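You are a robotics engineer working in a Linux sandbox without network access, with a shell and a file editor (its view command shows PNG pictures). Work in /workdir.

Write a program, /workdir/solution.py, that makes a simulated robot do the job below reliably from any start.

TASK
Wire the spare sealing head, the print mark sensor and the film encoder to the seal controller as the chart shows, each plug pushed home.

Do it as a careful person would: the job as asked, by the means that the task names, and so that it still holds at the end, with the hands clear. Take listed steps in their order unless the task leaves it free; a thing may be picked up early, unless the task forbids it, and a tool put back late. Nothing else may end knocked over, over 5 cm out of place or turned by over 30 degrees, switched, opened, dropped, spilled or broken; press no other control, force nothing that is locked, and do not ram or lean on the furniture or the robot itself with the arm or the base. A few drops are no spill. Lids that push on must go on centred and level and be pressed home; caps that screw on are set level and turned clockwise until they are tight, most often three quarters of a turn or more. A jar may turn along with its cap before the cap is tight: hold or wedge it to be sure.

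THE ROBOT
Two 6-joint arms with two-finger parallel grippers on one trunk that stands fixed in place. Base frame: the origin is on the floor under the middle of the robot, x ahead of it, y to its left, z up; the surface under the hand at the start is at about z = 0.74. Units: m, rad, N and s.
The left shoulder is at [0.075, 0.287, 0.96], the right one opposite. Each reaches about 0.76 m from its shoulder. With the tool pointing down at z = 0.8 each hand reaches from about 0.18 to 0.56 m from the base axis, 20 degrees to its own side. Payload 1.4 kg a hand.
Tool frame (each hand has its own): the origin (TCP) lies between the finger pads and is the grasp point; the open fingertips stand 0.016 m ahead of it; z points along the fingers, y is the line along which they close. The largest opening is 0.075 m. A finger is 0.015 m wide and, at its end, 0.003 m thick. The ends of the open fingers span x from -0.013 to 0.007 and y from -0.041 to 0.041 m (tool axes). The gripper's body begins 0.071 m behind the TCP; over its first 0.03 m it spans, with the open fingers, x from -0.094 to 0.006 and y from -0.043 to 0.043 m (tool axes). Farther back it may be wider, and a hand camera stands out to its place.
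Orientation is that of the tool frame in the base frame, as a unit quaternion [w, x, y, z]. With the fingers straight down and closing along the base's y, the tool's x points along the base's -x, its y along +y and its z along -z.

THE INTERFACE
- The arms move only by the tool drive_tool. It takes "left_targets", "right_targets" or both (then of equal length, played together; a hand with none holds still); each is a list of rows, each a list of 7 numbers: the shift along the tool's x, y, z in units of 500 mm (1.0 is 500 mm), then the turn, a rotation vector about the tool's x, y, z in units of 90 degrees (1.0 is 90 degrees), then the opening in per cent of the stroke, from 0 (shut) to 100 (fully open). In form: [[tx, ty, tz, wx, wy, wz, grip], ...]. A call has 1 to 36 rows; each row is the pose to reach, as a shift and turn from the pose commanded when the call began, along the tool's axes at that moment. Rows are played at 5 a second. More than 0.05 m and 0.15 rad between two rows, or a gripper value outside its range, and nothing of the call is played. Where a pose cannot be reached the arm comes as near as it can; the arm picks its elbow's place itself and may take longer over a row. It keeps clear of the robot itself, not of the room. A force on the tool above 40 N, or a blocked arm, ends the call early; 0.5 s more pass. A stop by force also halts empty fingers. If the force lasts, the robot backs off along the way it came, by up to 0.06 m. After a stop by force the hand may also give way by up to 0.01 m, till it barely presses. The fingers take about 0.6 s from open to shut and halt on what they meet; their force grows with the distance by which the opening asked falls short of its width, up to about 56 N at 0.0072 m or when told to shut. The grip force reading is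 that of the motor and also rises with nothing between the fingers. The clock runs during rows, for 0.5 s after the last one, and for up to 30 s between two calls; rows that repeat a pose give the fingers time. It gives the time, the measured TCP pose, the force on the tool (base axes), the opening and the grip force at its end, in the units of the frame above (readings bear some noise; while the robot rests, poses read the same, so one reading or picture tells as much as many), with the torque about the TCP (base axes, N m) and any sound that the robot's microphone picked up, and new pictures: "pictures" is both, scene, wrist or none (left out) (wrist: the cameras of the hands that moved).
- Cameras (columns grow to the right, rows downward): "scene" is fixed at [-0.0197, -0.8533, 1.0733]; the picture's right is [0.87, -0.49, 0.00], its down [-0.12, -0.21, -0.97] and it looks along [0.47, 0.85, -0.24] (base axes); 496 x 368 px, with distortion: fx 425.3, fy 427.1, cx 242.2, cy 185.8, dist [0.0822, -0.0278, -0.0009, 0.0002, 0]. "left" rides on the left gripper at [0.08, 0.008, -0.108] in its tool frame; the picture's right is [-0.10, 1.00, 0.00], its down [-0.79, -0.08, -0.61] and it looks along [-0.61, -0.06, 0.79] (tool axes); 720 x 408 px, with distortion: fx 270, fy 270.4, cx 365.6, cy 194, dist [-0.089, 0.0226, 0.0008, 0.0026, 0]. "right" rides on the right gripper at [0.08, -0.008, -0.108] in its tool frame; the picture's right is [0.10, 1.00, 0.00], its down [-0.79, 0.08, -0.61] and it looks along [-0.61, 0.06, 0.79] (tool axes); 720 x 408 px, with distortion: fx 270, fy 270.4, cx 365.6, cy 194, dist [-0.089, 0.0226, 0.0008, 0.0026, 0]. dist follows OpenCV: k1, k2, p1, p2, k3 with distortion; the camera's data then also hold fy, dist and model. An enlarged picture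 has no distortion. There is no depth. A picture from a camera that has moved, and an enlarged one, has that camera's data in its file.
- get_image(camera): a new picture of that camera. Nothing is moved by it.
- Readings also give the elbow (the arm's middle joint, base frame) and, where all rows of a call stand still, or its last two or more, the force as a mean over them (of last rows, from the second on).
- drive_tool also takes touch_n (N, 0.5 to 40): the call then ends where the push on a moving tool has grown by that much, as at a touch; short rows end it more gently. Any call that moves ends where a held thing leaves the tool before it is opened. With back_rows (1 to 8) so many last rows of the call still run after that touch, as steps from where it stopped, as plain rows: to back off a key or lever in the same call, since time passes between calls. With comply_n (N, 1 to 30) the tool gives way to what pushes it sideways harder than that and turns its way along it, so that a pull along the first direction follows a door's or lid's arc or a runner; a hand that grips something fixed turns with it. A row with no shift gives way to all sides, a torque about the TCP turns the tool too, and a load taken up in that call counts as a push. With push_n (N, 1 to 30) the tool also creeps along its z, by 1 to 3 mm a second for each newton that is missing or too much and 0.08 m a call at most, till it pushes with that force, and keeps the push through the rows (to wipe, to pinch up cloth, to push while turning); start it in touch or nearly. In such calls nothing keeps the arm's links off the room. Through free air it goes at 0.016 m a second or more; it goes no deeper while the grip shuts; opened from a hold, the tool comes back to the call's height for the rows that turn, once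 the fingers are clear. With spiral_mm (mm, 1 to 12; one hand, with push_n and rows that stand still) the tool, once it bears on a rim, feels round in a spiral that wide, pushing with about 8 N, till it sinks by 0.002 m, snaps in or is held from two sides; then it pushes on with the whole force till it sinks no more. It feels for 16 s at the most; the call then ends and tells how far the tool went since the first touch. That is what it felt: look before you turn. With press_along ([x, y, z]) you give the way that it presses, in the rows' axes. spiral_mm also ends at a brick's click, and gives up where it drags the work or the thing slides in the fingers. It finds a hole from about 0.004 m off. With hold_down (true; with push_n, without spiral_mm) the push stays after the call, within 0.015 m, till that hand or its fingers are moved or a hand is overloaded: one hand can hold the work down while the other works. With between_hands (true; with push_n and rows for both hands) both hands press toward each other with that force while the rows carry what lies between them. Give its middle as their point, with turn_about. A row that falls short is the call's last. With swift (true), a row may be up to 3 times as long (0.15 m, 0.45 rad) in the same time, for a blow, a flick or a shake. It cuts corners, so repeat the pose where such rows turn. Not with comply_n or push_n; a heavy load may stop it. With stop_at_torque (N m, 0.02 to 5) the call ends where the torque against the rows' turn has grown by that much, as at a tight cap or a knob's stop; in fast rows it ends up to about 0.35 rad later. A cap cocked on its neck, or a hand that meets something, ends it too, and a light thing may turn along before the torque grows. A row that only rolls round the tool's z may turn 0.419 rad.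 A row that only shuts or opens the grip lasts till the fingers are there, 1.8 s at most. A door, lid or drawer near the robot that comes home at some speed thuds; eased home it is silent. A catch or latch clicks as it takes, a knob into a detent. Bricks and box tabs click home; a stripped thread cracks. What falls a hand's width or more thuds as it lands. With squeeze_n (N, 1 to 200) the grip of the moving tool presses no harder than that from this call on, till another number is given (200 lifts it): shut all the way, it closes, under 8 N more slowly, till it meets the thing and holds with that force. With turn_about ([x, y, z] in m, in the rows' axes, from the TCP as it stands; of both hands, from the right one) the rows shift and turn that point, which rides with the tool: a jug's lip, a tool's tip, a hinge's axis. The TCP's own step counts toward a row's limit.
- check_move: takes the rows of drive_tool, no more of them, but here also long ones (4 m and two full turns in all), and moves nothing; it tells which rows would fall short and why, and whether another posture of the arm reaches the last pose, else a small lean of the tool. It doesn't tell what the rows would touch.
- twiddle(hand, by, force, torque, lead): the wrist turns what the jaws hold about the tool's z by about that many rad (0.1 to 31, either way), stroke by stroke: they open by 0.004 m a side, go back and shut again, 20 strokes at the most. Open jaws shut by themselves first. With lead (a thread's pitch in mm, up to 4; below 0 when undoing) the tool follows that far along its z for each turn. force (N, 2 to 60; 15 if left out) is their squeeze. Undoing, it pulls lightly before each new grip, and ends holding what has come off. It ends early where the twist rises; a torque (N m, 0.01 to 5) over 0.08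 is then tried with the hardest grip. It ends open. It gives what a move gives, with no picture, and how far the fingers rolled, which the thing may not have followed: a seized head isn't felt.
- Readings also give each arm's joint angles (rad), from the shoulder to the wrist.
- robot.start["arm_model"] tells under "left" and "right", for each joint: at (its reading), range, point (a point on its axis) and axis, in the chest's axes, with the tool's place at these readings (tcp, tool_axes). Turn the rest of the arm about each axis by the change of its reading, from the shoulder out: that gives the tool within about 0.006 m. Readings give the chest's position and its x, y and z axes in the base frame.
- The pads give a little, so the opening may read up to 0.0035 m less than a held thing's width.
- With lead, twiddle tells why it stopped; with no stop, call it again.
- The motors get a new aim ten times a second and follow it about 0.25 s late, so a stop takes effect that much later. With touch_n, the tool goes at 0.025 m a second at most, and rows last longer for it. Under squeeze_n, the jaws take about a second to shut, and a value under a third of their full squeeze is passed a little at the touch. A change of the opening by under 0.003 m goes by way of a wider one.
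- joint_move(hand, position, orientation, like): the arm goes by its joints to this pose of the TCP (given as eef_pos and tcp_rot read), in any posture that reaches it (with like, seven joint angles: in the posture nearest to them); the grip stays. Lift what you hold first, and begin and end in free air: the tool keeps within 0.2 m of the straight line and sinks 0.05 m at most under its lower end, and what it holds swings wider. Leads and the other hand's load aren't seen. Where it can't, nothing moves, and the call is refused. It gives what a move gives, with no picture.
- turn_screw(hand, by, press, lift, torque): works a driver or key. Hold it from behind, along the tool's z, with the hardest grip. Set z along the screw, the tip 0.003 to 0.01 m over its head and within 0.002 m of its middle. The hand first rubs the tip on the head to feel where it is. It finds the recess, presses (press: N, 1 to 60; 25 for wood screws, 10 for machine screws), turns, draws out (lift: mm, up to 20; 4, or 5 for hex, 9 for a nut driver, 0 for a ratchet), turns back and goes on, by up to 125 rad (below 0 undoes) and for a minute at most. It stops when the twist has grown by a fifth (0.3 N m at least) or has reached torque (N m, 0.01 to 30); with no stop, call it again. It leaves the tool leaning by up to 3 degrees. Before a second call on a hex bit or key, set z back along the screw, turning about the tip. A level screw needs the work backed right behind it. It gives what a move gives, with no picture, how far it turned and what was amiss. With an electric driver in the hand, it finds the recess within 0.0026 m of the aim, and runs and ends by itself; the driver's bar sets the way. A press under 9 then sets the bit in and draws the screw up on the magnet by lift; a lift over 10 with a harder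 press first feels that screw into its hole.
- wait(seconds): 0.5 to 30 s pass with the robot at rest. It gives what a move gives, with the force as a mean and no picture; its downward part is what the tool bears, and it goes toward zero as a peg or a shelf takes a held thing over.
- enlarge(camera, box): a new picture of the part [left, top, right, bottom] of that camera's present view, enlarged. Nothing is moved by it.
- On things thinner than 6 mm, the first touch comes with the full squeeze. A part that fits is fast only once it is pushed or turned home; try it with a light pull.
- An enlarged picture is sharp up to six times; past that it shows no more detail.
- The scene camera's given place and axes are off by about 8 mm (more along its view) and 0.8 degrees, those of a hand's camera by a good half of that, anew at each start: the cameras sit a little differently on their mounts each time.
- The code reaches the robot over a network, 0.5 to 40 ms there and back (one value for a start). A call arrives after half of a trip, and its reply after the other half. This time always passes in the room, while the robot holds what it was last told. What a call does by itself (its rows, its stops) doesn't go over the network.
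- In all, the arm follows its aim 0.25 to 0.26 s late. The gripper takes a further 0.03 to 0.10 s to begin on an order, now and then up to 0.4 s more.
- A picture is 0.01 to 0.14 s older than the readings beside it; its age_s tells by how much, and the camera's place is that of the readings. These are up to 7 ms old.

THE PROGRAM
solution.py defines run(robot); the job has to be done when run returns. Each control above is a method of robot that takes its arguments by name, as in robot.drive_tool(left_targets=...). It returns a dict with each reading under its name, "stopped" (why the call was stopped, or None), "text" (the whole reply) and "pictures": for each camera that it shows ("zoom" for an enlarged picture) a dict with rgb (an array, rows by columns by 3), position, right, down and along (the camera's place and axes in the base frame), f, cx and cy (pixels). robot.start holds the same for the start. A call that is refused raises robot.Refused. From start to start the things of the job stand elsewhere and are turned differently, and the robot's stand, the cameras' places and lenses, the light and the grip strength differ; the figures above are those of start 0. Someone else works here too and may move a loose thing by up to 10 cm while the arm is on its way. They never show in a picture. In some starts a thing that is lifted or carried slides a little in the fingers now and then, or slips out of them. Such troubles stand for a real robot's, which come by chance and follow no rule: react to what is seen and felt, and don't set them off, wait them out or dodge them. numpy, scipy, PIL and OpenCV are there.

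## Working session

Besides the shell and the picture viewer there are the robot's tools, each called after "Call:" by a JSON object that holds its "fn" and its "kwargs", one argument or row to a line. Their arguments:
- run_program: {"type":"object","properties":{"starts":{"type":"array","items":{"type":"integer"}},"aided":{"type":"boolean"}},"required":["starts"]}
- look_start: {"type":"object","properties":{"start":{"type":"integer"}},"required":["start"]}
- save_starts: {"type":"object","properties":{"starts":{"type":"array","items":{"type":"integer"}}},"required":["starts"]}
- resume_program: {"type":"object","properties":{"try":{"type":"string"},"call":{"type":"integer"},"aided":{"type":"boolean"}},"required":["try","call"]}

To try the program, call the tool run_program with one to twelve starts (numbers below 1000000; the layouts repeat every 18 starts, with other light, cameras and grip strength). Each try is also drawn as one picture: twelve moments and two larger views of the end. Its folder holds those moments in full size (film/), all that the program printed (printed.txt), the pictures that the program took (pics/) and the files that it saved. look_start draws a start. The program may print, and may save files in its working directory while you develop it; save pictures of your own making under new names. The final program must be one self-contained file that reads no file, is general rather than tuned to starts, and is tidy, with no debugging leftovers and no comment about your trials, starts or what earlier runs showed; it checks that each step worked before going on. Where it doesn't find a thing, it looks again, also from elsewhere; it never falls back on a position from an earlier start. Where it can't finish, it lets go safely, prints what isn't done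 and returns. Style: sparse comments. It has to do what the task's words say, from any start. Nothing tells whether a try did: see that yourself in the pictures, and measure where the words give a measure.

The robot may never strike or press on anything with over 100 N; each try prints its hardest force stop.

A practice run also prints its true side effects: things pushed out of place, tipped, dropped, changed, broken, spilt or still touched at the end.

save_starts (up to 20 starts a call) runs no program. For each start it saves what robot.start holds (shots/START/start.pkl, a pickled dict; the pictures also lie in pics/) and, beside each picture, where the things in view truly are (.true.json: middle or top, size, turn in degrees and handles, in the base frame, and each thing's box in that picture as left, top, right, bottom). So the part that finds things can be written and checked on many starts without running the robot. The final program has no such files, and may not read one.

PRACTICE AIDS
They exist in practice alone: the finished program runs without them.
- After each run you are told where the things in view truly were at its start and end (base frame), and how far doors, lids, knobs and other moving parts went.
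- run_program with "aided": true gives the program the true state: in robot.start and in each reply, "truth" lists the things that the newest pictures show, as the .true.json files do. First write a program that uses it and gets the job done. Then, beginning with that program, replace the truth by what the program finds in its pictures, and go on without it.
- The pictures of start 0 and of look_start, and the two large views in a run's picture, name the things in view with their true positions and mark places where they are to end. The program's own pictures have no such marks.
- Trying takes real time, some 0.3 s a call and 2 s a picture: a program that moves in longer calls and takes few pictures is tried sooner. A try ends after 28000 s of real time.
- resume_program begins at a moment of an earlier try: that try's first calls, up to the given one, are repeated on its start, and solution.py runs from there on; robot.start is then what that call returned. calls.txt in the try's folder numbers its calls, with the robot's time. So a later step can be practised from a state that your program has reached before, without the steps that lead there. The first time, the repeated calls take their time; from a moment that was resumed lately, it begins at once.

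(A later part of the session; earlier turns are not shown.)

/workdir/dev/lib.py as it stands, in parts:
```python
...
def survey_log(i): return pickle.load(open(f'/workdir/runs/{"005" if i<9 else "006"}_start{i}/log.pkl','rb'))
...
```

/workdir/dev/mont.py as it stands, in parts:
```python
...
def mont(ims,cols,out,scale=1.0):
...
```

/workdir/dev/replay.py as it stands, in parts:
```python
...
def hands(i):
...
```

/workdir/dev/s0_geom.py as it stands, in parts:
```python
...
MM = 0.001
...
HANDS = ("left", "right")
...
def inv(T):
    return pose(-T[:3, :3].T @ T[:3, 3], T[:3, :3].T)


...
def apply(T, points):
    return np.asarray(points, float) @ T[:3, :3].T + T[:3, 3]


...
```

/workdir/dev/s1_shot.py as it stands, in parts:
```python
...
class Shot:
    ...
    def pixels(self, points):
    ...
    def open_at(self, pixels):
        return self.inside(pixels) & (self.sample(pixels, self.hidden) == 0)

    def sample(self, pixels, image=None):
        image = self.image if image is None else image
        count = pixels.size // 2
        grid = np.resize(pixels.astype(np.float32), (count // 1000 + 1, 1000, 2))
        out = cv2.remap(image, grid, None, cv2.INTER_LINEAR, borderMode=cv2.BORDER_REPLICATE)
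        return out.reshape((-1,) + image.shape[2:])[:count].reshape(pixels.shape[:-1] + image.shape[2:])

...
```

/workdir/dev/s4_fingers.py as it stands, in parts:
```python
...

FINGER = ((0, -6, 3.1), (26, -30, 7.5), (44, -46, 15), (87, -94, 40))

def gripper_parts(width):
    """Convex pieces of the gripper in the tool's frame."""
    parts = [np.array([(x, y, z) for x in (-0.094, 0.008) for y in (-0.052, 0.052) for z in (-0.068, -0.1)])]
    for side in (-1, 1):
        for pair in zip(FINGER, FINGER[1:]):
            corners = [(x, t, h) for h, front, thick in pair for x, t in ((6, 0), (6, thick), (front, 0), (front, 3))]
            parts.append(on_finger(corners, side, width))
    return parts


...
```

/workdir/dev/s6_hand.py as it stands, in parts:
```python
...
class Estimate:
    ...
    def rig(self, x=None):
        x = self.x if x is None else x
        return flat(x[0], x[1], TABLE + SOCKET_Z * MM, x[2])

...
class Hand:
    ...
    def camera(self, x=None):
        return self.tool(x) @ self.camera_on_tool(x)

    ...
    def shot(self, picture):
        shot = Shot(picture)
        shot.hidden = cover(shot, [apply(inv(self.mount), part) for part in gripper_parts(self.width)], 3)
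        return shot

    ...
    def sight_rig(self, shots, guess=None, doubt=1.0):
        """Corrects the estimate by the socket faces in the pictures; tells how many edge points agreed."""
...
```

```bash
cd /workdir/dev && cat s5_plug.py s6_hand.py
```

```text
# ---------------------------------------------------------------- the plugs

# A plug's frame lies on the front of its body: x along the pins, z up. Length, width, height and pins in mm.
PLUGS = {"red": (32, 34, 16, 19), "green": (32, 16, 14, 14), "blue": (32, 16, 15, 13), "yellow": (32, 15, 15, 10)}
ROUNDING = 3 * MM
SLEEVE = (12.0, 4.9, 3.2)


def tint(image, colour):
    """How strongly the pixels have a lead's colour: about 0.5 on it, below 0.1 elsewhere."""
    r, g, b = np.moveaxis(image, -1, 0)
    if colour == "red":
        excess = r - np.maximum(1.6 * g, b + 0.5 * g)
    elif colour == "green":
        excess = 1.5 * (g - np.maximum(r, b))
    elif colour == "blue":
        excess = b - np.maximum(1.3 * r, g)
    else:
        excess = np.minimum(1.5 * np.minimum(g - b - 0.15 * r, 1.6 * (g - 0.45 * r)), 3 * (r - g) + 0.3 * r)
    return excess / (image.max(-1) + 15)


def box_corners(low, high):
    return np.array([(x, y, z) for x in (low[0], high[0]) for y in (low[1], high[1]) for z in (low[2], high[2])])


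def plug_box(colour):
    length, width, height, _ = np.array(PLUGS[colour]) * MM
    return np.array([-length, -width / 2, -height / 2]), np.array([0, width / 2, height / 2])


def sleeve_points(colour):
    a = np.arange(12) * 30 * DEG
    rings = [(PLUGS[colour][0], SLEEVE[1]), (PLUGS[colour][0] + SLEEVE[0], SLEEVE[2])]
    return np.vstack([np.c_[0 * a - back, radius * np.cos(a), radius * np.sin(a)] for back, radius in rings]) * MM


def outline(corners, radius, eye):
    """Outline points of a rounded convex body as seen from the eye, with their outward directions."""
    view = unit(corners.mean(0) - eye)
    across = unit(np.cross(view, (0.3, 0.5, 0.8)))
    plane = (corners - eye) @ np.c_[across, np.cross(view, across)] / ((corners - eye) @ view)[:, None]
    hull = corners[cv2.convexHull(np.float32(1000 * plane), returnPoints=False)[:, 0]]
    ends = np.roll(hull, -1, 0)
    spans = np.cross(ends - hull, unit(hull - eye))
    normals = unit(spans) * np.sign(np.sum(spans * (hull - corners.mean(0))))
    points, outward = [], []
    for start, end, span, normal, following in zip(hull, ends, spans, normals, np.roll(normals, -1, 0)):
        count = int(np.linalg.norm(span) / MM + 0.5)
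        points += [start + (end - start) * (k + 0.5) / count for k in range(count)]
        outward += [normal] * count
        count = int(np.linalg.norm(following - normal) * radius / MM + 0.5)
        points += [end] * count
        outward += [unit(normal + (following - normal) * (k + 0.5) / count) for k in range(count)]
    return np.array(points) + radius * np.array(outward), np.array(outward)


def within(points, edge, outward):
    """Which points appear inside an outline."""
    return np.all(points @ outward.T < np.sum(edge * outward, 1) + 0.3 * MM, 1)


def plug_outline(colour, eye):
    """The visible outline of body and sleeve: points, outward directions, and which are the sleeve's."""
    low, high = plug_box(colour)
    body = outline(box_corners(low + ROUNDING, high - ROUNDING), ROUNDING, eye)
    sleeve = outline(sleeve_points(colour), 0, eye)
    behind = eye[0] < low[0]
    shown = np.r_[~(within(body[0], *sleeve) & behind), ~within(sleeve[0], *body) | behind]
    dark = np.arange(len(shown)) >= len(body[0])
    return np.r_[body[0], sleeve[0]][shown], np.r_[body[1], sleeve[1]][shown], dark[shown]


def edge_likeness(inner, outer, colour, dark):
    """How much the colours on either side look like the edge of a plug's body, or of its sleeve."""
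    own, other = (np.clip(tint(side, colour) / 0.3, 0, 1) for side in (inner, outer))
    rise = np.log((outer.max(-1) + 12) / (inner.max(-1) + 12))
    body = np.maximum(own - other, 0.8 * np.minimum(np.abs(rise), 0.6) * np.clip(own + 0.5 - 1.5 * other, 0, 1))
    return np.clip(np.where(dark, np.minimum(1.5 * rise, 1) * (1 - own), body), 0, 1)


def plug_edges(shot, colour, seen, reach):
    """The model's outline points with the pixels found for them, the directions across and the weights."""
    points, outward, dark = plug_outline(colour, inv(seen)[:3, 3])
    tangent = np.cross(outward, unit(points - inv(seen)[:3, 3]))
    at, across, profile = shot.profiles(apply(seen, points), np.stack([outward, tangent], 1) @ seen[:3, :3].T, reach + 3)
    shown = 255 * profile ** (1 / 2.2)
    likeness = edge_likeness(shown[:, :-6], shown[:, 6:], colour, dark[:, None])
    step = np.linalg.norm(profile[:, 2:] - profile[:, :-2], axis=2)[:, 1:-1]
    shift, weights = best_peaks(step, likeness * step[:, 1:-1] / (step.max(1, keepdims=True) + 1e-9))
    weights *= (weights > 0.15) * shot.open_at(at)
    return points, at + shift[:, None] * across, across, weights


def search_plug(shot, colour, guess, prior):
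    """The likeliest of many poses drawn round a guess, as a twist from it."""
    points, outward, dark = plug_outline(colour, inv(guess)[:3, 3])
    random, middle, spread = np.random.default_rng(0), np.zeros(6), prior
    for margin in (1.6 * MM, 1.0 * MM, 0.6 * MM, 0.4 * MM):
        x = random.multivariate_normal(middle, spread, 500)
        inner, outer = (shot.sample(shot.pixels(apply(guess, p + np.cross(x[:, None, 3:], p) + x[:, None, :3])))
                        for p in (points - margin * outward, points + margin * outward))
        score = edge_likeness(inner, outer, colour, dark).mean(1) - 0.002 * np.sum(x @ np.linalg.inv(prior) * x, 1)
        best = x[np.argsort(-score)[:25]]
        middle, spread = best.mean(0), 1.5 * np.cov(best.T) + 0.002 * prior
    return middle


def fit_plug(shot, colour, guess, prior, search=True):
    """The plug's pose in the camera, its covariance, and the share of the outline in view that agrees."""
    def measure(x, reach):
        points, found, across, weights = plug_edges(shot, colour, guess @ twist(x), reach)
        return lambda x: np.sum((shot.pixels(apply(guess @ twist(x), points)) - found) * across, 1), weights

    x, covariance, misses = fit_edges(measure, prior, (5, 3, 2, 2), search_plug(shot, colour, guess, prior) if search else None)
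    seen = guess @ twist(x)
    at = shot.pixels(apply(seen, plug_outline(colour, inv(seen)[:3, 3])[0]))
    in_view = np.sum(shot.open_at(at))
    return seen, covariance, np.sum(np.abs(misses) < 1) / max(in_view, 30)


def plug_likeness(shot, colour, poses):
    """For poses in the camera: coloured body, plain surroundings, dark sleeve and the cable behind it."""
    length, width, height, _ = PLUGS[colour]
    grid = np.array([(x, y, z) for x in np.linspace(2 - length, -2, 5) for y in (2 - width / 2, 0, width / 2 - 2)
                     for z in (2 - height / 2, height / 2 - 1)])
    ring = np.array([(4, y, 0) for y in np.linspace(-0.4, 0.4, 5) * width] + [(-length - 6, -9, 0), (-length - 6, 9, 0)] +
                    [(x, s * (width / 2 + 6), 0) for x in np.linspace(-length, 0, 5) for s in (-1, 1)])
    sleeve = np.array([(-length - back, 0, 0.5) for back in (6, 8, 10)])
    cable = np.array([(-length - back, 0, 0) for back in (15, 18, 21)])
    shade = np.clip(tint(shot.image, colour) / 0.3, 0, 1)

    def read(points, image):
        at = shot.pixels(np.einsum("nij,kj->nki", poses[:, :3, :3], points * MM) + poses[:, None, :3, 3])
        return shot.sample(at, image) * shot.inside(at, 0)

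    level = np.median(read(ring, shot.image.max(2)), 1, keepdims=True) + 1
    dark = np.clip(2 - 2.8 * read(sleeve, shot.image.max(2)) / level, 0, 1) * (1 - read(sleeve, shade))
    return 0.6 * (read(grid, shade).mean(1) - read(ring, shade).mean(1)) + 0.25 * dark.mean(1) + 0.15 * read(cable, shade).mean(1)


def lying_plugs(shot, colour, camera, rig):
    """Plugs of a colour on the table before the devices, as (likeness, pose), the best first."""
    z = TABLE + PLUGS[colour][2] / 2 * MM
    x, y = np.meshgrid(np.arange(0.08, 0.62, MM), np.arange(-0.7, 0.7, MM), indexing="ij")
    floor = np.stack([x, y, z + 0 * x], -1)
    seen = apply(inv(camera), floor)
    at = shot.pixels(seen)
    usable = shot.inside(at) & (seen[..., 2] > 0.5 * np.abs(seen[..., :2]).max(-1)) & (apply(inv(rig), floor)[..., 0] < 0)
    mask = (usable & (shot.sample(at, tint(shot.image, colour)) > 0.2)).astype(np.uint8)
    thickness = cv2.distanceTransform(cv2.morphologyEx(mask, cv2.MORPH_CLOSE, np.ones((3, 3))), cv2.DIST_L2, 5)
    count, labels = cv2.connectedComponents((thickness > 0.38 * min(PLUGS[colour][:2])).astype(np.uint8))
    plugs = []
    for label in range(1, count):
        middle = np.average(floor[labels == label], 0, thickness[labels == label] ** 4)
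        poses = np.array([flat(*middle, yaw) @ pose((PLUGS[colour][0] / 2 * MM + dx, dy, 0))
                          for yaw in np.arange(0, 360, 6) * DEG
                          for dx in np.arange(-6, 7, 2) * MM for dy in np.arange(-4, 5, 2) * MM])
        likeness = plug_likeness(shot, colour, inv(camera) @ poses)
        if likeness.max() > 0.5:
            plugs.append((likeness.max(), poses[likeness.argmax()]))
    return sorted(plugs, key=lambda plug: -plug[0])


# ---------------------------------------------------------------- a hand and what is known of its errors

# A hand's errors: joint offsets, give under the arm's weight, the camera's turn, and slack that changes with motion.
SLACK = 0.22 * DEG
ERROR_SPREAD = np.r_[np.array([1.5, 1.5, 1.5, 3.5, 3.5, 3.5, 0.15, 0.15, 0.5, 0.4, 0.4, 0.4]) * DEG, [SLACK] * 6]
LOOSE = np.diag([0.02 ** 2] * 3 + [0.1 ** 2] * 3)


class Estimate:
    """A Kalman filter of the rig's place (x, y, yaw) and both hands' errors."""

    def __init__(self):
        self.x = np.r_[0.5, 0, 0, np.zeros(36)]
        self.P = np.diag(np.r_[0.1, 0.15, 0.3, ERROR_SPREAD, ERROR_SPREAD] ** 2)

    def rig(self, x=None):
        x = self.x if x is None else x
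        return flat(x[0], x[1], TABLE + SOCKET_Z * MM, x[2])

    def forget_slack(self, part, kept):
        keep = np.ones(len(self.x))
        keep[part.stop - 6:part.stop] = kept
        self.x, self.P = self.x * keep, self.P * np.outer(keep, keep) + np.diag((1 - keep ** 2) * SLACK ** 2)

    def update(self, predict, information, evidence):
        """Takes in a measurement of predict(x) in information form."""
        x, before = self.x.copy(), np.linalg.inv(self.P)
        for _ in range(3):
            y, J = jacobian(predict, x)
            H = before + J.T @ information @ J
            x = x + np.linalg.solve(H, J.T @ (evidence - information @ y) - before @ (x - self.x))
        self.x, self.P = x, np.linalg.inv(H)


class Hand:
    def __init__(self, robot, name, estimate):
        self.robot, self.name, self.estimate = robot, name, estimate
        self.side = 1 if name == "left" else -1
        self.part = slice(3, 21) if name == "left" else slice(21, 39)
        start = robot.start
        self.chain = Chain(start["arm_model"][name], pose(start["chest position"]))
        self.q = self.chain.at
        self.note(start)
        self.given = self.mount = inv(self.read) @ Shot(start["pictures"][name]).read
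        self.command, self.opening = self.read, 100.0

    def note(self, reply):
        w, x, y, z = reply[self.name + "_tcp_rot"]
        self.read = pose(reply[self.name + "_eef_pos"], Rotation.from_quat([x, y, z, w]).as_matrix())
        q = np.array(reply[self.name + "_joint angles"])[JOINTS]
        self.estimate.forget_slack(self.part, np.exp(-np.abs(q - self.q) / 0.15))
        self.q, self.width = q, reply[self.name + "_width"]
        self.force = np.array(reply[self.name + "_force"])

    def bend(self, q, x=None, slack=1.0):
        """What turns a pose as read at these joint angles into the true one."""
        e = (self.estimate.x if x is None else x)[self.part]
        extra = e[:6] + slack * e[12:]
        extra[1:4] += e[6:9] * self.chain.loads(q)[1:4]
        return self.chain.forward(q + extra)[0] @ inv(self.chain.forward(q)[0])

    def tool(self, x=None):
        return self.bend(self.q, x) @ self.read

    def camera_on_tool(self, x=None):
        return pose(turn=rot((self.estimate.x if x is None else x)[self.part][9:12])) @ self.mount

    def camera(self, x=None):
        return self.tool(x) @ self.camera_on_tool(x)

    def reading_for(self, target):
        """The reading at which the tool is truly at the target, the joint angles there and their room."""
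        q, wanted = self.q, target
        for _ in range(2):
            q, room = self.chain.solve(wanted, q)
            if room < -0.9:
                break
            wanted = inv(self.bend(q, slack=np.exp(-np.abs(q - self.q) / 0.15))) @ target
        return wanted, q, room

    # ------------------------------------------------------------ moving

    def drive(self, rows, **options):
        reply = self.robot.drive_tool(**{self.name + "_targets": [[float(v) for v in row] for row in rows]}, **options)
        self.note(reply)
        return reply

    def row(self, target):
        shift, turn = np.split(untwist(inv(self.command) @ target), 2)
        return [*(shift / 0.5), *(turn / (np.pi / 2)), self.opening]

    def follow(self, poses, step=0.04, turn=0.12, rest=1, **options):
        """Commands the tool along straight lines through poses given as readings."""
        path, last = [], self.command
        for target in poses:
            change = untwist(inv(last) @ target)
            count = int(max(np.linalg.norm(change[:3]) / step, np.linalg.norm(change[3:]) / turn)) + 1
            path += [last @ twist(change * k / count) for k in range(1, count + 1)]
            last = target
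        path += [last] * rest
        for first in range(0, len(path), 24):
            piece = path[first:first + 24]
            reply = self.drive([self.row(T) for T in piece], **options)
            self.command = self.read if reply["stopped"] else piece[-1]
            if reply["stopped"]:
                break
        return reply

    def go(self, *targets, **options):
        return self.follow([self.reading_for(T)[0] for T in targets], **options)

    # ------------------------------------------------------------ looking

    def shot(self, picture):
        shot = Shot(picture)
        shot.hidden = cover(shot, [apply(inv(self.mount), part) for part in gripper_parts(self.width)], 3)
        return shot

    def look(self):
        shot = self.shot(self.robot.get_image(camera=self.name)["pictures"][self.name])
        self.read = shot.read @ inv(self.given)
        return shot

    def zoom(self, wide, point, times):
        """An enlarged picture round a point given in the camera's axes."""
        size = wide.size / times
        corner = np.clip(wide.pixels(np.asarray(point)) - size / 2, 0, wide.size - size)
        box = [int(round(v)) for v in (*corner, *(corner + size))]
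        return self.shot(self.robot.enlarge(camera=self.name, box=box)["pictures"]["zoom"])

    def rig_seen(self, x=None):
        return inv(self.camera(x)) @ self.estimate.rig(x)

    def fit_rig(self, shots, guess, prior, reaches, used=True):
        def measure(x, reach):
            T = guess @ twist(x)
            found = [shot.find_edges(apply(T, FACE_POINTS), FACE_WAYS @ T[:3, :3].T, FACE_STEPS, reach, FACE_LEAST)
                     for shot in shots]

            def residuals(x):
                points = apply(guess @ twist(x), FACE_POINTS)
                return np.hstack([np.sum((s.pixels(points) - f[0]) * f[1], 1) for s, f in zip(shots, found)])
            return residuals, np.hstack([np.minimum(f[2] / 0.2, 1) * used for f in found])

        x, covariance, misses = fit_edges(measure, prior, reaches)
        return x, covariance, np.sum(np.abs(misses) < 0.6), np.sum(np.isfinite(misses))

    def sight_rig(self, shots, guess=None, doubt=1.0):
        """Corrects the estimate by the socket faces in the pictures; tells how many edge points agreed."""
        self.estimate.forget_slack(self.part, 0.9)
        if guess is None:
            guess = self.rig_seen()
            J = jacobian(lambda x: untwist(inv(guess) @ self.rig_seen(x)), self.estimate.x)[1]
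            prior = doubt ** 2 * (J @ self.estimate.P @ J.T + np.diag([3e-4 ** 2] * 3 + [1e-3 ** 2] * 3))
        else:
            prior = LOOSE
        best = None
        for reaches in ((3, 2, 2), (7, 5, 3, 2, 2), (12, 9, 6, 4, 3, 2, 2)):
            fit = self.fit_rig(shots, guess, prior, reaches)
            best = fit if best is None or fit[2] > best[2] else best
            if best[2] > 0.85 * best[3]:
                break
        x, covariance, agreed, found = best
        if agreed < max(40, 0.62 * found):
            return 0
        H = np.linalg.inv(covariance)
        self.estimate.update(lambda x: untwist(inv(guess) @ self.rig_seen(x)), H - np.linalg.inv(prior), H @ x)
        return agreed

    def seek_rig(self, wide):
        """Finds the rig without a close guess."""
        seen = inv(self.camera())
        matches = [match_face(wide, "controller", seen @ flat(x, 0, TABLE + SOCKET_Z * MM, yaw), 90, 35)
                   for x in 0.25 + 0.19 * 1.05 ** np.arange(14) for yaw in np.arange(-18, 19, 3) * DEG]
        fits = []
        for _, guess in sorted(matches, key=lambda m: -m[0])[:5]:
            for half in (0.15, 0.25, 0.4):
                x, _, agreed, _ = self.fit_rig([wide], guess, LOOSE, (4, 3, 2), np.abs(FACE_POINTS[:, 1]) < half)
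                guess = guess @ twist(x)
            fits.append((agreed, guess))
        agreed, guess = max(fits, key=lambda fit: fit[0])
        return agreed > 250 and self.sight_rig([wide], guess) > 0
```

```bash
cd /workdir/dev && cat e_common.py e9.py d_log.py lib.py replay.py build.sh
```

```text
GRIP = pose((-0.026, 0, 0.011), leaning(30 * DEG))
def both(hands, targets):
    ch = [untwist(inv(h.command) @ T) for h, T in zip(hands, targets)]
    n = int(max(max(np.linalg.norm(c[:3]) / 0.04, np.linalg.norm(c[3:]) / 0.12) for c in ch)) + 1
    rows = {h.name + "_targets": [[float(v) for v in h.row(h.command @ twist(c * min(k / n, 1)))] for k in range(1, n + 2)] for h, c in zip(hands, ch)}
    r = hands[0].robot.drive_tool(**rows)
    for h, T in zip(hands, targets): h.note(r); h.command = T

def prepare(robot):
    est = Estimate(); hands = [Hand(robot, n, est) for n in HANDS]
    W = {h.name: [robot.start["pictures"][h.name]] for h in hands}; Z = {h.name: [] for h in hands}
    for p, t in (((0.36, 0.17, 0.98), -8), ((0.377, 0.13, 0.937), 35)):
        both(hands, [pose(np.multiply(p, (1, h.side, 1)), leaning(t * DEG)) for h in hands])
        for h in hands:
            W[h.name].append(robot.get_image(camera=h.name)["pictures"][h.name])
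            Z[h.name].append(robot.enlarge(camera=h.name, box=[245, 100, 485, 236])["pictures"]["zoom"])
    for h in hands:
        w, z = (Shot(dict(P[-1], rgb=np.max([p["rgb"] for p in P], 0))) for P in (W[h.name], Z[h.name]))
        h.mount = find_mount(w, z, h.given, h.width)
        s = h.look(); ok = h.seek_rig(s)
        n = h.sight_rig([s, h.zoom(s, apply(h.rig_seen(), (0, 0.1 * h.side, 0)), 2)])
        print(h.name, fmt(inv(h.given) @ h.mount), ok, n, est.x[:3])
    return est, hands, W

def see_plug(h, c, P):
    w = h.look(); h.sight_rig([w])
    ps = lying_plugs(w, c, h.camera(), h.estimate.rig())
    P = min(ps, key=lambda p: np.linalg.norm(p[1][:3, 3] - P[:3, 3]))[1]
    g = inv(h.camera()) @ P
    g, C, a = fit_plug(w, c, g, np.diag([.005, .005, .003, .05, .05, .1]) ** 2)
    z = h.zoom(w, apply(g, (-0.016, 0, 0)), 4)
    g, C, b = fit_plug(z, c, g, np.diag([.005, .005, .005, .05, .05, .1]) ** 2)
    P = h.camera() @ g
    print("plug", c, "%.2f %.2f" % (a, b), fmt(P))
    return flat(*P[:3, 3], heading(P))


def measure_held(h, c, held, prior, z=None):
    if z is None:
        s = h.look(); z = h.zoom(s, apply(inv(h.mount) @ held, (-0.016, 0, 0)), 4)
    hid = z.hidden; z.hidden = 0 * hid
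    g, C, a = fit_plug(z, c, inv(h.mount) @ held, prior)
    z.hidden = hid
    return h.mount @ g, a

def sight(h, c, held, sy, prior=np.diag([.001, .0005, .001, .01, .03, .01]) ** 2):
    s = h.look(); z = h.zoom(s, apply(inv(h.mount) @ held, (-0.005, 0, 0.003)), 3)
    new, a = measure_held(h, c, held, prior, z)
    for k in (s, z): k.hidden |= cover(k, [apply(inv(h.mount) @ new, box_corners(*plug_box(c)))], 3)
    n = h.sight_rig([s, z])
    E = inv(h.estimate.rig() @ pose((0, sy * MM, 0))) @ h.camera() @ inv(h.mount) @ new
    print("   slip", fmt(inv(held) @ new), "%.2f" % a, n, "| tip", np.round(apply(E, (PLUGS[c][3] * MM, 0, 0)) * 1e3, 1), np.round(rotvec(E[:3, :3]) / DEG, 1))
    return new, E

def pick(h, c, P):
    h.opening = (PLUGS[c][1] + 16) / 0.75
    h.go(P @ pose((0, 0, 0.09)) @ GRIP, P @ pose((0, 0, 0.03)) @ GRIP)
    P = see_plug(h, c, P); T = P @ GRIP
    h.go(T); held = inv(h.tool()) @ P
    h.opening = 0; r = h.follow([h.command], rest=3)
    h.go(pose((0, 0, 0.06)) @ T)
    new, a = measure_held(h, c, held, np.diag([.003, .002, .003, .02, .1, .02]) ** 2)
    print("held", h.width, a, fmt(GRIP @ new))
    return new

STIFF = np.array([80, 80, 80, 12, 12, 12.])
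def run(robot):
    robot = Spy(robot)
    try:
        est, hands, W = prepare(robot)
        for hi, c, sy, sgn in ((0, "red", 295, 1),):
            h, o = hands[hi], hands[1 - hi]
            both([h, o], [pose((0.36, 0.17 * h.side, 0.98), leaning(0)), pose((0.3, -0.35 * h.side, 0.98), leaning(0))])
            w = h.look(); h.sight_rig([w])
            P = max((p[1] for p in lying_plugs(w, c, h.camera(), est.rig())), key=lambda P: sgn * P[1, 3])
            held = pick(h, c, P); pin = PLUGS[c][3] * MM
            S = lambda: est.rig() @ pose((0, sy * MM, 0))
            at = lambda d: S() @ pose((-d, 0, 0)) @ inv(held) @ h.mount @ inv(h.camera_on_tool())
            h.go(pose((-0.03, 0, 0.03)) @ at(pin + 0.015), at(pin + 0.015))
            held, E = sight(h, c, held, sy)
            for k in range(5):
                want = h.reading_for(at(pin + max(0.003, 0.009 - 0.003 * k)))[0]
                h.follow([h.command @ inv(h.read) @ want], rest=0)
                held, E = sight(h, c, held, sy)
                if k >= 2 and np.linalg.norm(apply(E, (pin, 0, 0))[1:]) < 0.0008: break
            way = S()[:3, 0]; home = h.reading_for(at(0))[0]
            h.follow([pose(way * 0.006) @ h.command], rest=0)
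            for F in (3, 6, 9, 12, 15, 18, 21, 24, 27, 30, 34):
                d = (h.read[:3, 3] - home[:3, 3]) @ way
                q = h.chain.solve(pose(way * (d + 0.001)) @ home, h.q)[0]
                T, p, a = h.chain.forward(q); tau = np.cross(a, apply(T @ held, (0, 0, 0)) - p) @ way * F
                r = h.follow([h.chain.forward(q + tau / STIFF)[0]], rest=0, turn=0.06)
                print(c[0], F, "d %.1f" % ((h.read[:3, 3] - home[:3, 3]) @ way * 1e3), h.force, r["stopped"] or "", r.get("heard", ""), r[h.name + "_ft_torque"], end="")
                held, E = sight(h, c, held, sy)
                if r["stopped"] or "heard" in r: break
            h.follow([h.read], rest=1); held, E = sight(h, c, held, sy)
            h.opening = (PLUGS[c][1] + 12) / 0.75; h.follow([h.command], rest=2)
            h.follow([pose((0.01, 0, 0.06)) @ h.command]); s = h.look(); h.zoom(s, apply(h.rig_seen(), (-0.01, sy * MM, 0)), 4)
            h.follow([pose((-0.03, 0, 0.06)) @ h.command])
    finally:
        dump()


# ---- dev only
import pickle, time
np.set_printoptions(precision=4, suppress=True, linewidth=170)
LOG = []
class Spy:
    def __init__(s, robot):
        s.r = robot; s.start = robot.start; s.Refused = robot.Refused; LOG.append(("start", {}, robot.start)); s.t = 0
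    def __getattr__(s, name):
        f = getattr(s.r, name)
        def call(**k):
            o = f(**k); LOG.append((name, k, dict(o))); s.t = o.get("time", s.t)
            return o
        return call
def keep(tag, *things): LOG.append(("keep:" + tag, {}, things))
def dump(): pickle.dump(LOG, open("log.pkl", "wb"))
def fmt(T): 
    x = untwist(T); return "%s mm %s deg" % (np.round(x[:3] * 1e3, 1), np.round(x[3:] / DEG, 1))
def replay_hands(robot, run, upto):
    L = pickle.load(open(f"/workdir/runs/{run}/log.pkl", "rb"))
    class F: start = L[0][2]
    est = Estimate(); Hs = {h: Hand(F, h, est) for h in HANDS}
    for n, a, r in [l for l in L if not l[0].startswith("keep")][1:upto + 1]:
        if n == "drive_tool":
            for h, H in Hs.items():
                if h + "_targets" in a:
                    row = np.array(a[h + "_targets"][-1]); H.note(r); H.opening = row[6]
                    H.command = H.read if r["stopped"] else H.command @ twist(np.r_[row[:3] * 0.5, row[3:6] * np.pi / 2])
    for H in Hs.values(): H.robot = robot
    return Hs
import glob,pickle,os
_d=os.path.dirname(os.path.abspath(__file__))
for _f in sorted(glob.glob(_d+'/s[0-9]_*.py')): exec(compile(open(_f).read(),_f,'exec'))
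from mont import mont
np.set_printoptions(precision=3,suppress=True,linewidth=170)
def survey_log(i): return pickle.load(open(f'/workdir/runs/{"005" if i<9 else "006"}_start{i}/log.pkl','rb'))
def draw(shot,pts,cols=None,k=1,flip=True):
    im=cv2.resize(shot.rgb[...,::-1],None,fx=k,fy=k,interpolation=cv2.INTER_CUBIC).copy()
    for i,p in enumerate(pts):
        q=((p+0.5)*k-0.5)
        if np.all(np.abs(q)<1e4): cv2.circle(im,(int(round(q[0])),int(round(q[1]))),1 if k>1 else 0,(0,255,0) if cols is None else cols[i],-1)
    return np.ascontiguousarray(im[::-1,::-1]) if flip else im
from lib import *
from lib import _d
class Fake:
    def __init__(s,start): s.start=start
import json
def truth(i):
    T={}
    for f in glob.glob(f'/workdir/shots/{i}/pics/*.true.json'):
        for t in json.load(open(f))['things']:
            if t['name'].endswith('plug'): T[t['name'].split()[0],round(t['centre'][1],2)]=t
    out={c:[] for c in COLOURS}
    for (c,_),t in sorted(T.items(),key=lambda kv:-kv[0][1]):
        out[c].append(true_pose(t))
    return out
def true_pose(t):
    c=t['name'].split()[0]; half=(PLUGS[c][0]+12+PLUGS[c][3])/2
    return flat(*t['centre'],(t['yaw']+90)*DEG)@pose(((half-PLUGS[c][3])*MM,0,0))
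def hands(i):
    L=survey_log(i); est=Estimate(); est.x=pickle.load(open(f'{_d}/est{i}.pkl','rb')); Hs={}
    f=f'{_d}/mount{i}.pkl'; M=pickle.load(open(f,'rb')) if os.path.exists(f) else {}
    for j,h in enumerate(HANDS):
        H=Hand(Fake(L[0][2]),h,est); o=L[1][2]; H.note(o)
        if h not in M:
            w=Shot(dict(o['pictures'][h],rgb=np.max([L[k][2]['pictures'][h]['rgb'] for k in (0,1,4)],0)))
            M[h]=find_mount(w,Shot(L[2+j][2]['pictures']['zoom']),H.given,H.width)
        H.mount=M[h]; Hs[h]=H
    pickle.dump(M,open(f,'wb'))
    return L,est,Hs
#!/bin/bash
cd /workdir/dev; cat s[0-9]_*.py "$@" > ../solution.py; python -m py_compile ../solution.py && wc -l ../solution.py
```

View /workdir/start0/pics/000_scene.png

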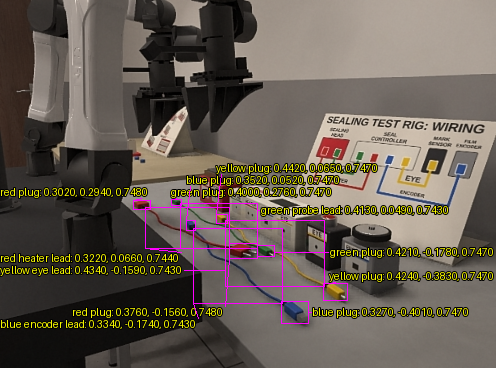

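```bash
cd /workdir && ls runs my | head -80; ls runs/013_start0 runs/013_start0/film; cat runs/013_start0/printed.txt | head -40; cat dev/t12.py dev/t16.py
```

```text
my:
left_0.png
left_12.png
left_6.png
m.png
m2.png
right_0.png
right_12.png
right_6.png
scene_0.png
scene_9.png

runs:
002_start5
003_start0
004_start0
005_start0
005_start1
005_start2
005_start3
005_start4
005_start5
005_start6
005_start7
005_start8
006_start10
006_start11
006_start12
006_start13
006_start14
006_start15
006_start16
006_start17
006_start9
007_start0
008_start0
009_start0
010_start0
011_start0
012_start0
013_start0
runs/013_start0:
calls.txt
film
film.png
log.pkl
pics
printed.txt
solution.py

runs/013_start0/film:
00_0s.png
01_5s.png
02_17s.png
03_30s.png
04_39s.png
05_44s.png
06_44s.png
07_50s.png
08_55s.png
09_62s.png
10_68s.png
11_73s.png
left [-0.9 -4.   2.8] mm [0.2 0.1 0. ] deg True 922 [ 0.4761 -0.0699 -0.0476]
right [-1.  -0.6  5.7] mm [0.1 0.1 0.1] deg True 1154 [ 0.4855 -0.0652 -0.0101]
plug red 0.83 0.80 [306.6 305.5 746.6] mm [ 0.8 -0.3 94. ] deg
held 0.0329 0.7605633802816901 [-1.  -0.1  0.4] mm [ 0.1  0.  -0.7] deg
   slip [-0.1  0.1 -0.1] mm [-0.   0.2  0.4] deg 0.75 365 | tip [-17.4  -0.3  -1.6] [-0.1  0.6  0.6]
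   slip [ 0.  0. -0.] mm [-0.   0.1  0.1] deg 0.74 358 | tip [-8.5 -1.1  0.8] [-0.1 -0.2 -0.1]
   slip [ 0.  0. -0.] mm [-0.   0.   0.1] deg 0.70 350 | tip [-5.5 -1.2  0.7] [-0.2 -0.1 -0.1]
   slip [ 0.  0. -0.] mm [-0.  0.  0.] deg 0.70 337 | tip [-3.2  0.7  0.7] [-0.2 -0.1  0. ]
   slip [-0.1 -0.   0. ] mm [ 0.1  0.  -0. ] deg 0.66 333 | tip [-1.9  0.3  0.5] [-0.   0.3  0. ]
r 3 d -13.8 [-2.4  0.2 -2.3]   [-0.02, 0.13, 0.02]   slip [-0.2  0.1  0.2] mm [ 0.1 -0.3  0.2] deg 0.48 322 | tip [4.6 0.1 0.2] [ 0.  -0.6  0.3]
r 6 d -9.2 [-3.3  1.6 -4.1]   [-0.01, 0.17, 0.07]   slip [-0.1  0.1  0. ] mm [-0.1 -0.   0.2] deg 0.54 321 | tip [8.3 0.1 0.3] [-0.2 -0.9  0.5]
r 9 d -4.1 [-6.9  0.8 -1.2]   [-0.01, 0.13, 0.03]   slip [0. 0. 0.] mm [ 0.1 -0.1  0. ] deg 0.53 307 | tip [12.6  0.2  0.4] [ 0.1 -1.2  0.6]
r 12 d -1.5 [-10.4  -0.7  -3.3]   [-0.08, 0.17, 0.09]   slip [-0.  0. -0.] mm [0.1 0.  0. ] deg 0.53 298 | tip [14.3  0.3  0.4] [ 0.2 -0.2  0.7]
r 15 d -0.4 [ 2.1 -1.2 -1.9] stopped in row 2 (left hand): the arm was blocked; the commanded pose is now the measured one snap [0.02, 0.15, -0.04]   slip [ 0.1 -0.   0. ] mm [ 0.  -0.1 -0.1] deg 0.56 297 | tip [18.5  0.3  0.5] [ 0.1 -0.3  0.6]
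   slip [-0.  0.  0.] mm [0. 0. 0.] deg 0.56 288 | tip [18.6  0.2  0.4] [ 0.2 -0.3  0.6]
from replay import *
import sys
tilt=float(sys.argv[1])*DEG
G=pose((-0.020,0,0.002),leaning(tilt))
SOCK={'red':(295,35),'green':(225,105),'blue':(-35,-314.7),'yellow':(-105,-212)}
for i in range(18):
    L,est,Hs=hands(i); T=truth(i); txt=''
    if i==0: print(np.round(Hs['left'].chain.limits/DEG),np.round(Hs['right'].chain.limits/DEG))
    rig=flat(est.x[0],est.x[1],0.776,0)
    for c in COLOURS:
        for k in range(2):
            if k>=len(T[c]): txt+=' -'; continue
            txt+=f' {c[0]}{k}'
            for h,H in Hs.items():
                def room(P):
                    # continue from a neutral posture
                    q=H.chain.at; A=H.chain.forward(q)[0]; d=untwist(inv(A)@P)
                    for f in (0.34,0.67,1): q,r=H.chain.solve(A@twist(d*f),q)
                    return r
                a=room(T[c][k]@G); b=room(rig@pose((0,SOCK[c][k]*MM,0))@G)
                txt+=' %s%3d/%3d'%(h[0].upper(),a/DEG,b/DEG) if min(a,b)>-0.5 else '         '
    print('%2d'%i,txt)
from replay import *
import lib
for i in range(18):
    L,est,Hs=hands(i); txt=''; found={}
    for h,H in Hs.items():
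        s=H.shot(L[1][2]['pictures'][h]); H.sight_rig([s])
        for c in COLOURS:
            for lk,P in lying_plugs(s,c,H.camera(),est.rig()):
                R=inv(est.rig())@P@pose((-0.016,0,0)); k=c[0]+('0' if heading(R)>0 else '1')
                if lk>found.get(k,(0,))[0]: found[k]=(lk,R)
    print('%2d'%i,' '.join('%s(%3d,%4d,%4d)'%(k,-found[k][1][0,3]*1e3,found[k][1][1,3]*1e3,heading(found[k][1])/DEG) for k in ('r1','g1','y0','b0','r0','g0','y1','b1') if k in found))
L=pickle.load(open('/workdir/runs/008_start0/log.pkl','rb')); _,est,Hs=hands(0); H=Hs['left']; out=[]
lib.FINGER=((0, -6, 3.1), (26, -30, 7.5), (44, -46, 14), (76, -82, 28))
for k,w in ((24,0.0324),(27,0.016),(43,0.045),(16,0.075)):
    s=Shot(L[k][2]['pictures']['left']); m=cover(s,[apply(inv(H.mount),p) for p in gripper_parts(w)],0)
    im=cv2.convertScaleAbs(s.rgb[...,::-1],alpha=1.6); cv2.drawContours(im,cv2.findContours(m,cv2.RETR_LIST,cv2.CHAIN_APPROX_NONE)[0],-1,(0,255,255),1); out.append(im[::-1,::-1][:280,130:580])
mont(out,2,'../my/m.png',1.5)
```

```bash
cd /workdir/dev && sed -i 's/FINGER = ((0, -6, 3.1), (26, -30, 7.5), (44, -46, 15), (87, -94, 40))/FINGER = ((0, -6, 3.1), (26, -30, 7.5), (44, -46, 14), (76, -82, 28))/; s/for y in (-0.052, 0.052)/for y in (-0.045, 0.045)/' s4_fingers.py && cat > t17.py <<'E'
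from replay import *
import sys
out=[]
for i in map(int,sys.argv[1:]):
    L,est,Hs=hands(i); acc=0; n=0
    for h,H in Hs.items():
        s=H.shot(L[1][2]['pictures'][h]); H.sight_rig([s])
        x,y=np.meshgrid(np.arange(0.03,-0.28,-MM),np.arange(0.45,-0.45,-MM),indexing='ij')
        p=apply(inv(H.camera())@est.rig(),np.stack([x,y,0*x-0.033],-1)); at=s.pixels(p)
        w=(s.open_at(at)*(p[...,2]>0.05)*np.exp(np.clip(y*H.side*60,-20,20)))[...,None]+1e-30
        acc=acc+s.sample(at)*w; n=n+w
    im=np.uint8(acc/n)[...,::-1].copy(); cv2.putText(im,str(i),(5,300),0,1,(0,0,0),2); out.append(im)
mont(out,2,'../my/m.png',0.9)
E
python t17.py 0 1 2 3 4 5 8 13 && echo ok
```

```text
ok
```

View /workdir/my/m.png

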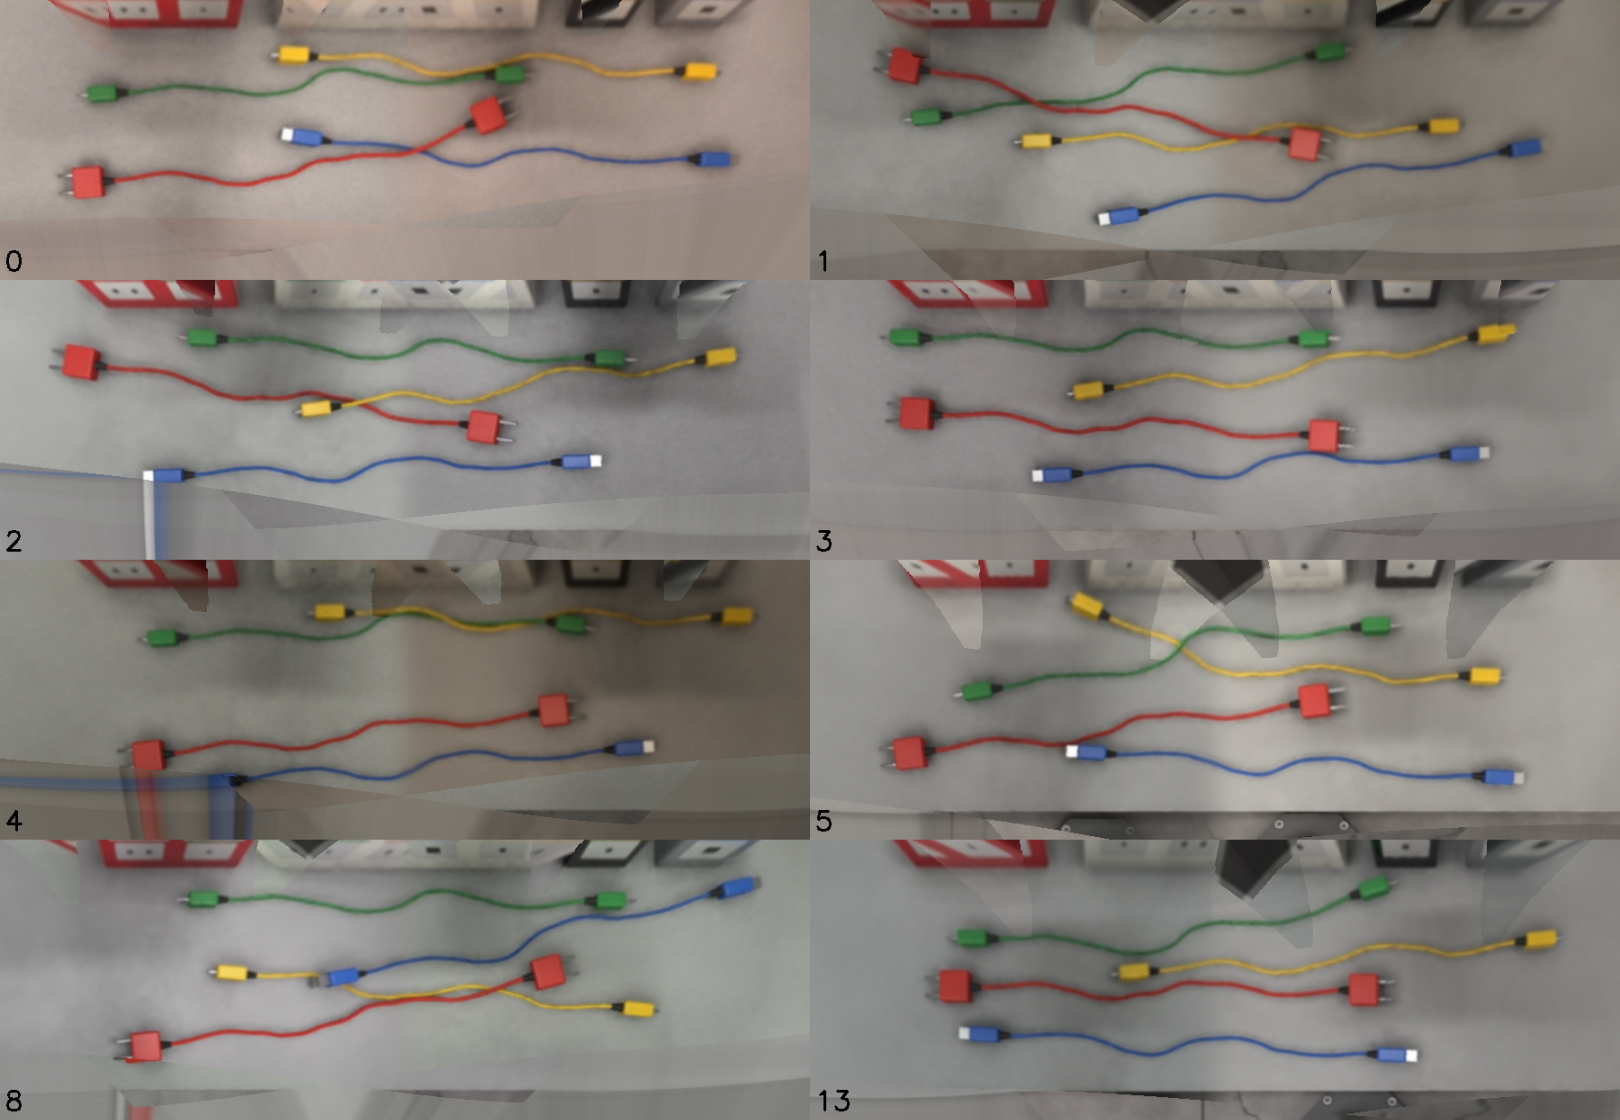

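```bash
cd /workdir && python - <<'E'
import json,glob
for i in (0,1,2,4,5,8):
    T={}
    for f in glob.glob(f'shots/{i}/pics/*.true.json'):
        for t in json.load(open(f))['things']:
            T[t['name'],round(t['centre'][1],2)]=t
    if i==0:
        for t in T.values(): print({k:v for k,v in t.items() if k not in('box',)})
    print(i,[(t['name'].split()[0],t['centre'][2],t['size'][2]) for t in T.values() if 'lead' in t['name']],[(t['name'][0],t['centre'][2],t['size'][2]) for t in T.values() if 'plug' in t['name'] and t['centre'][2]>0.7485])
E
cd dev && python - <<'E'
from replay import *
out=[]
for i in (0,3,7,11):
    L=survey_log(i)
    for h in HANDS: out.append(L[1][2]['pictures'][h]['rgb'][::-1,::-1,::-1])
mont(out,2,'../my/m.png',1.0)
E
```

```text
{'name': 'green probe lead', 'centre': [0.413, 0.049, 0.743], 'corners': [[0.42, -0.151, 0.747], [0.42, -0.151, 0.747], [0.402, 0.249, 0.747], [0.402, 0.249, 0.747]], 'top_z': 0.747}
{'name': 'green plug', 'centre': [0.4, 0.276, 0.747], 'size': [0.016, 0.014, 0.058], 'yaw': 4.0, 'tilt': 90, 'foot_top_z': [0.74, 0.754]}
{'name': 'green plug', 'centre': [0.421, -0.178, 0.747], 'size': [0.016, 0.014, 0.058], 'yaw': -179.0, 'tilt': 90, 'foot_top_z': [0.74, 0.754]}
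{'name': 'red heater lead', 'centre': [0.322, 0.066, 0.744], 'corners': [[0.365, -0.128, 0.749], [0.365, -0.128, 0.749], [0.305, 0.264, 0.748], [0.305, 0.264, 0.748]], 'top_z': 0.749}
{'name': 'red plug', 'centre': [0.302, 0.294, 0.748], 'size': [0.034, 0.016, 0.063], 'yaw': 4.0, 'tilt': 90, 'foot_top_z': [0.74, 0.756]}
{'name': 'red plug', 'centre': [0.376, -0.156, 0.748], 'size': [0.034, 0.016, 0.063], 'yaw': -157.0, 'tilt': 89, 'foot_top_z': [0.74, 0.757]}
{'name': 'blue encoder lead', 'centre': [0.334, -0.174, 0.743], 'corners': [[0.328, -0.375, 0.747], [0.348, 0.026, 0.747], [0.348, 0.026, 0.747], [0.328, -0.375, 0.747]], 'top_z': 0.747}
{'name': 'blue plug', 'centre': [0.352, 0.052, 0.747], 'size': [0.016, 0.015, 0.057], 'yaw': -9.0, 'tilt': 90, 'foot_top_z': [0.74, 0.755]}
{'name': 'blue plug', 'centre': [0.327, -0.401, 0.747], 'size': [0.016, 0.015, 0.057], 'yaw': 178.0, 'tilt': 90, 'foot_top_z': [0.74, 0.755]}
{'name': 'yellow eye lead', 'centre': [0.434, -0.159, 0.743], 'corners': [[0.425, -0.359, 0.747], [0.425, -0.359, 0.747], [0.441, 0.04, 0.747], [0.441, 0.04, 0.747]], 'top_z': 0.747}
{'name': 'yellow plug', 'centre': [0.442, 0.065, 0.747], 'size': [0.015, 0.015, 0.054], 'yaw': -2.0, 'tilt': 90, 'foot_top_z': [0.74, 0.755]}
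{'name': 'yellow plug', 'centre': [0.424, -0.383, 0.747], 'size': [0.015, 0.015, 0.054], 'yaw': 176.0, 'tilt': 90, 'foot_top_z': [0.74, 0.755]}Traceback (most recent call last):
  File "<stdin>", line 9, in <module>
KeyError: 'size'
```

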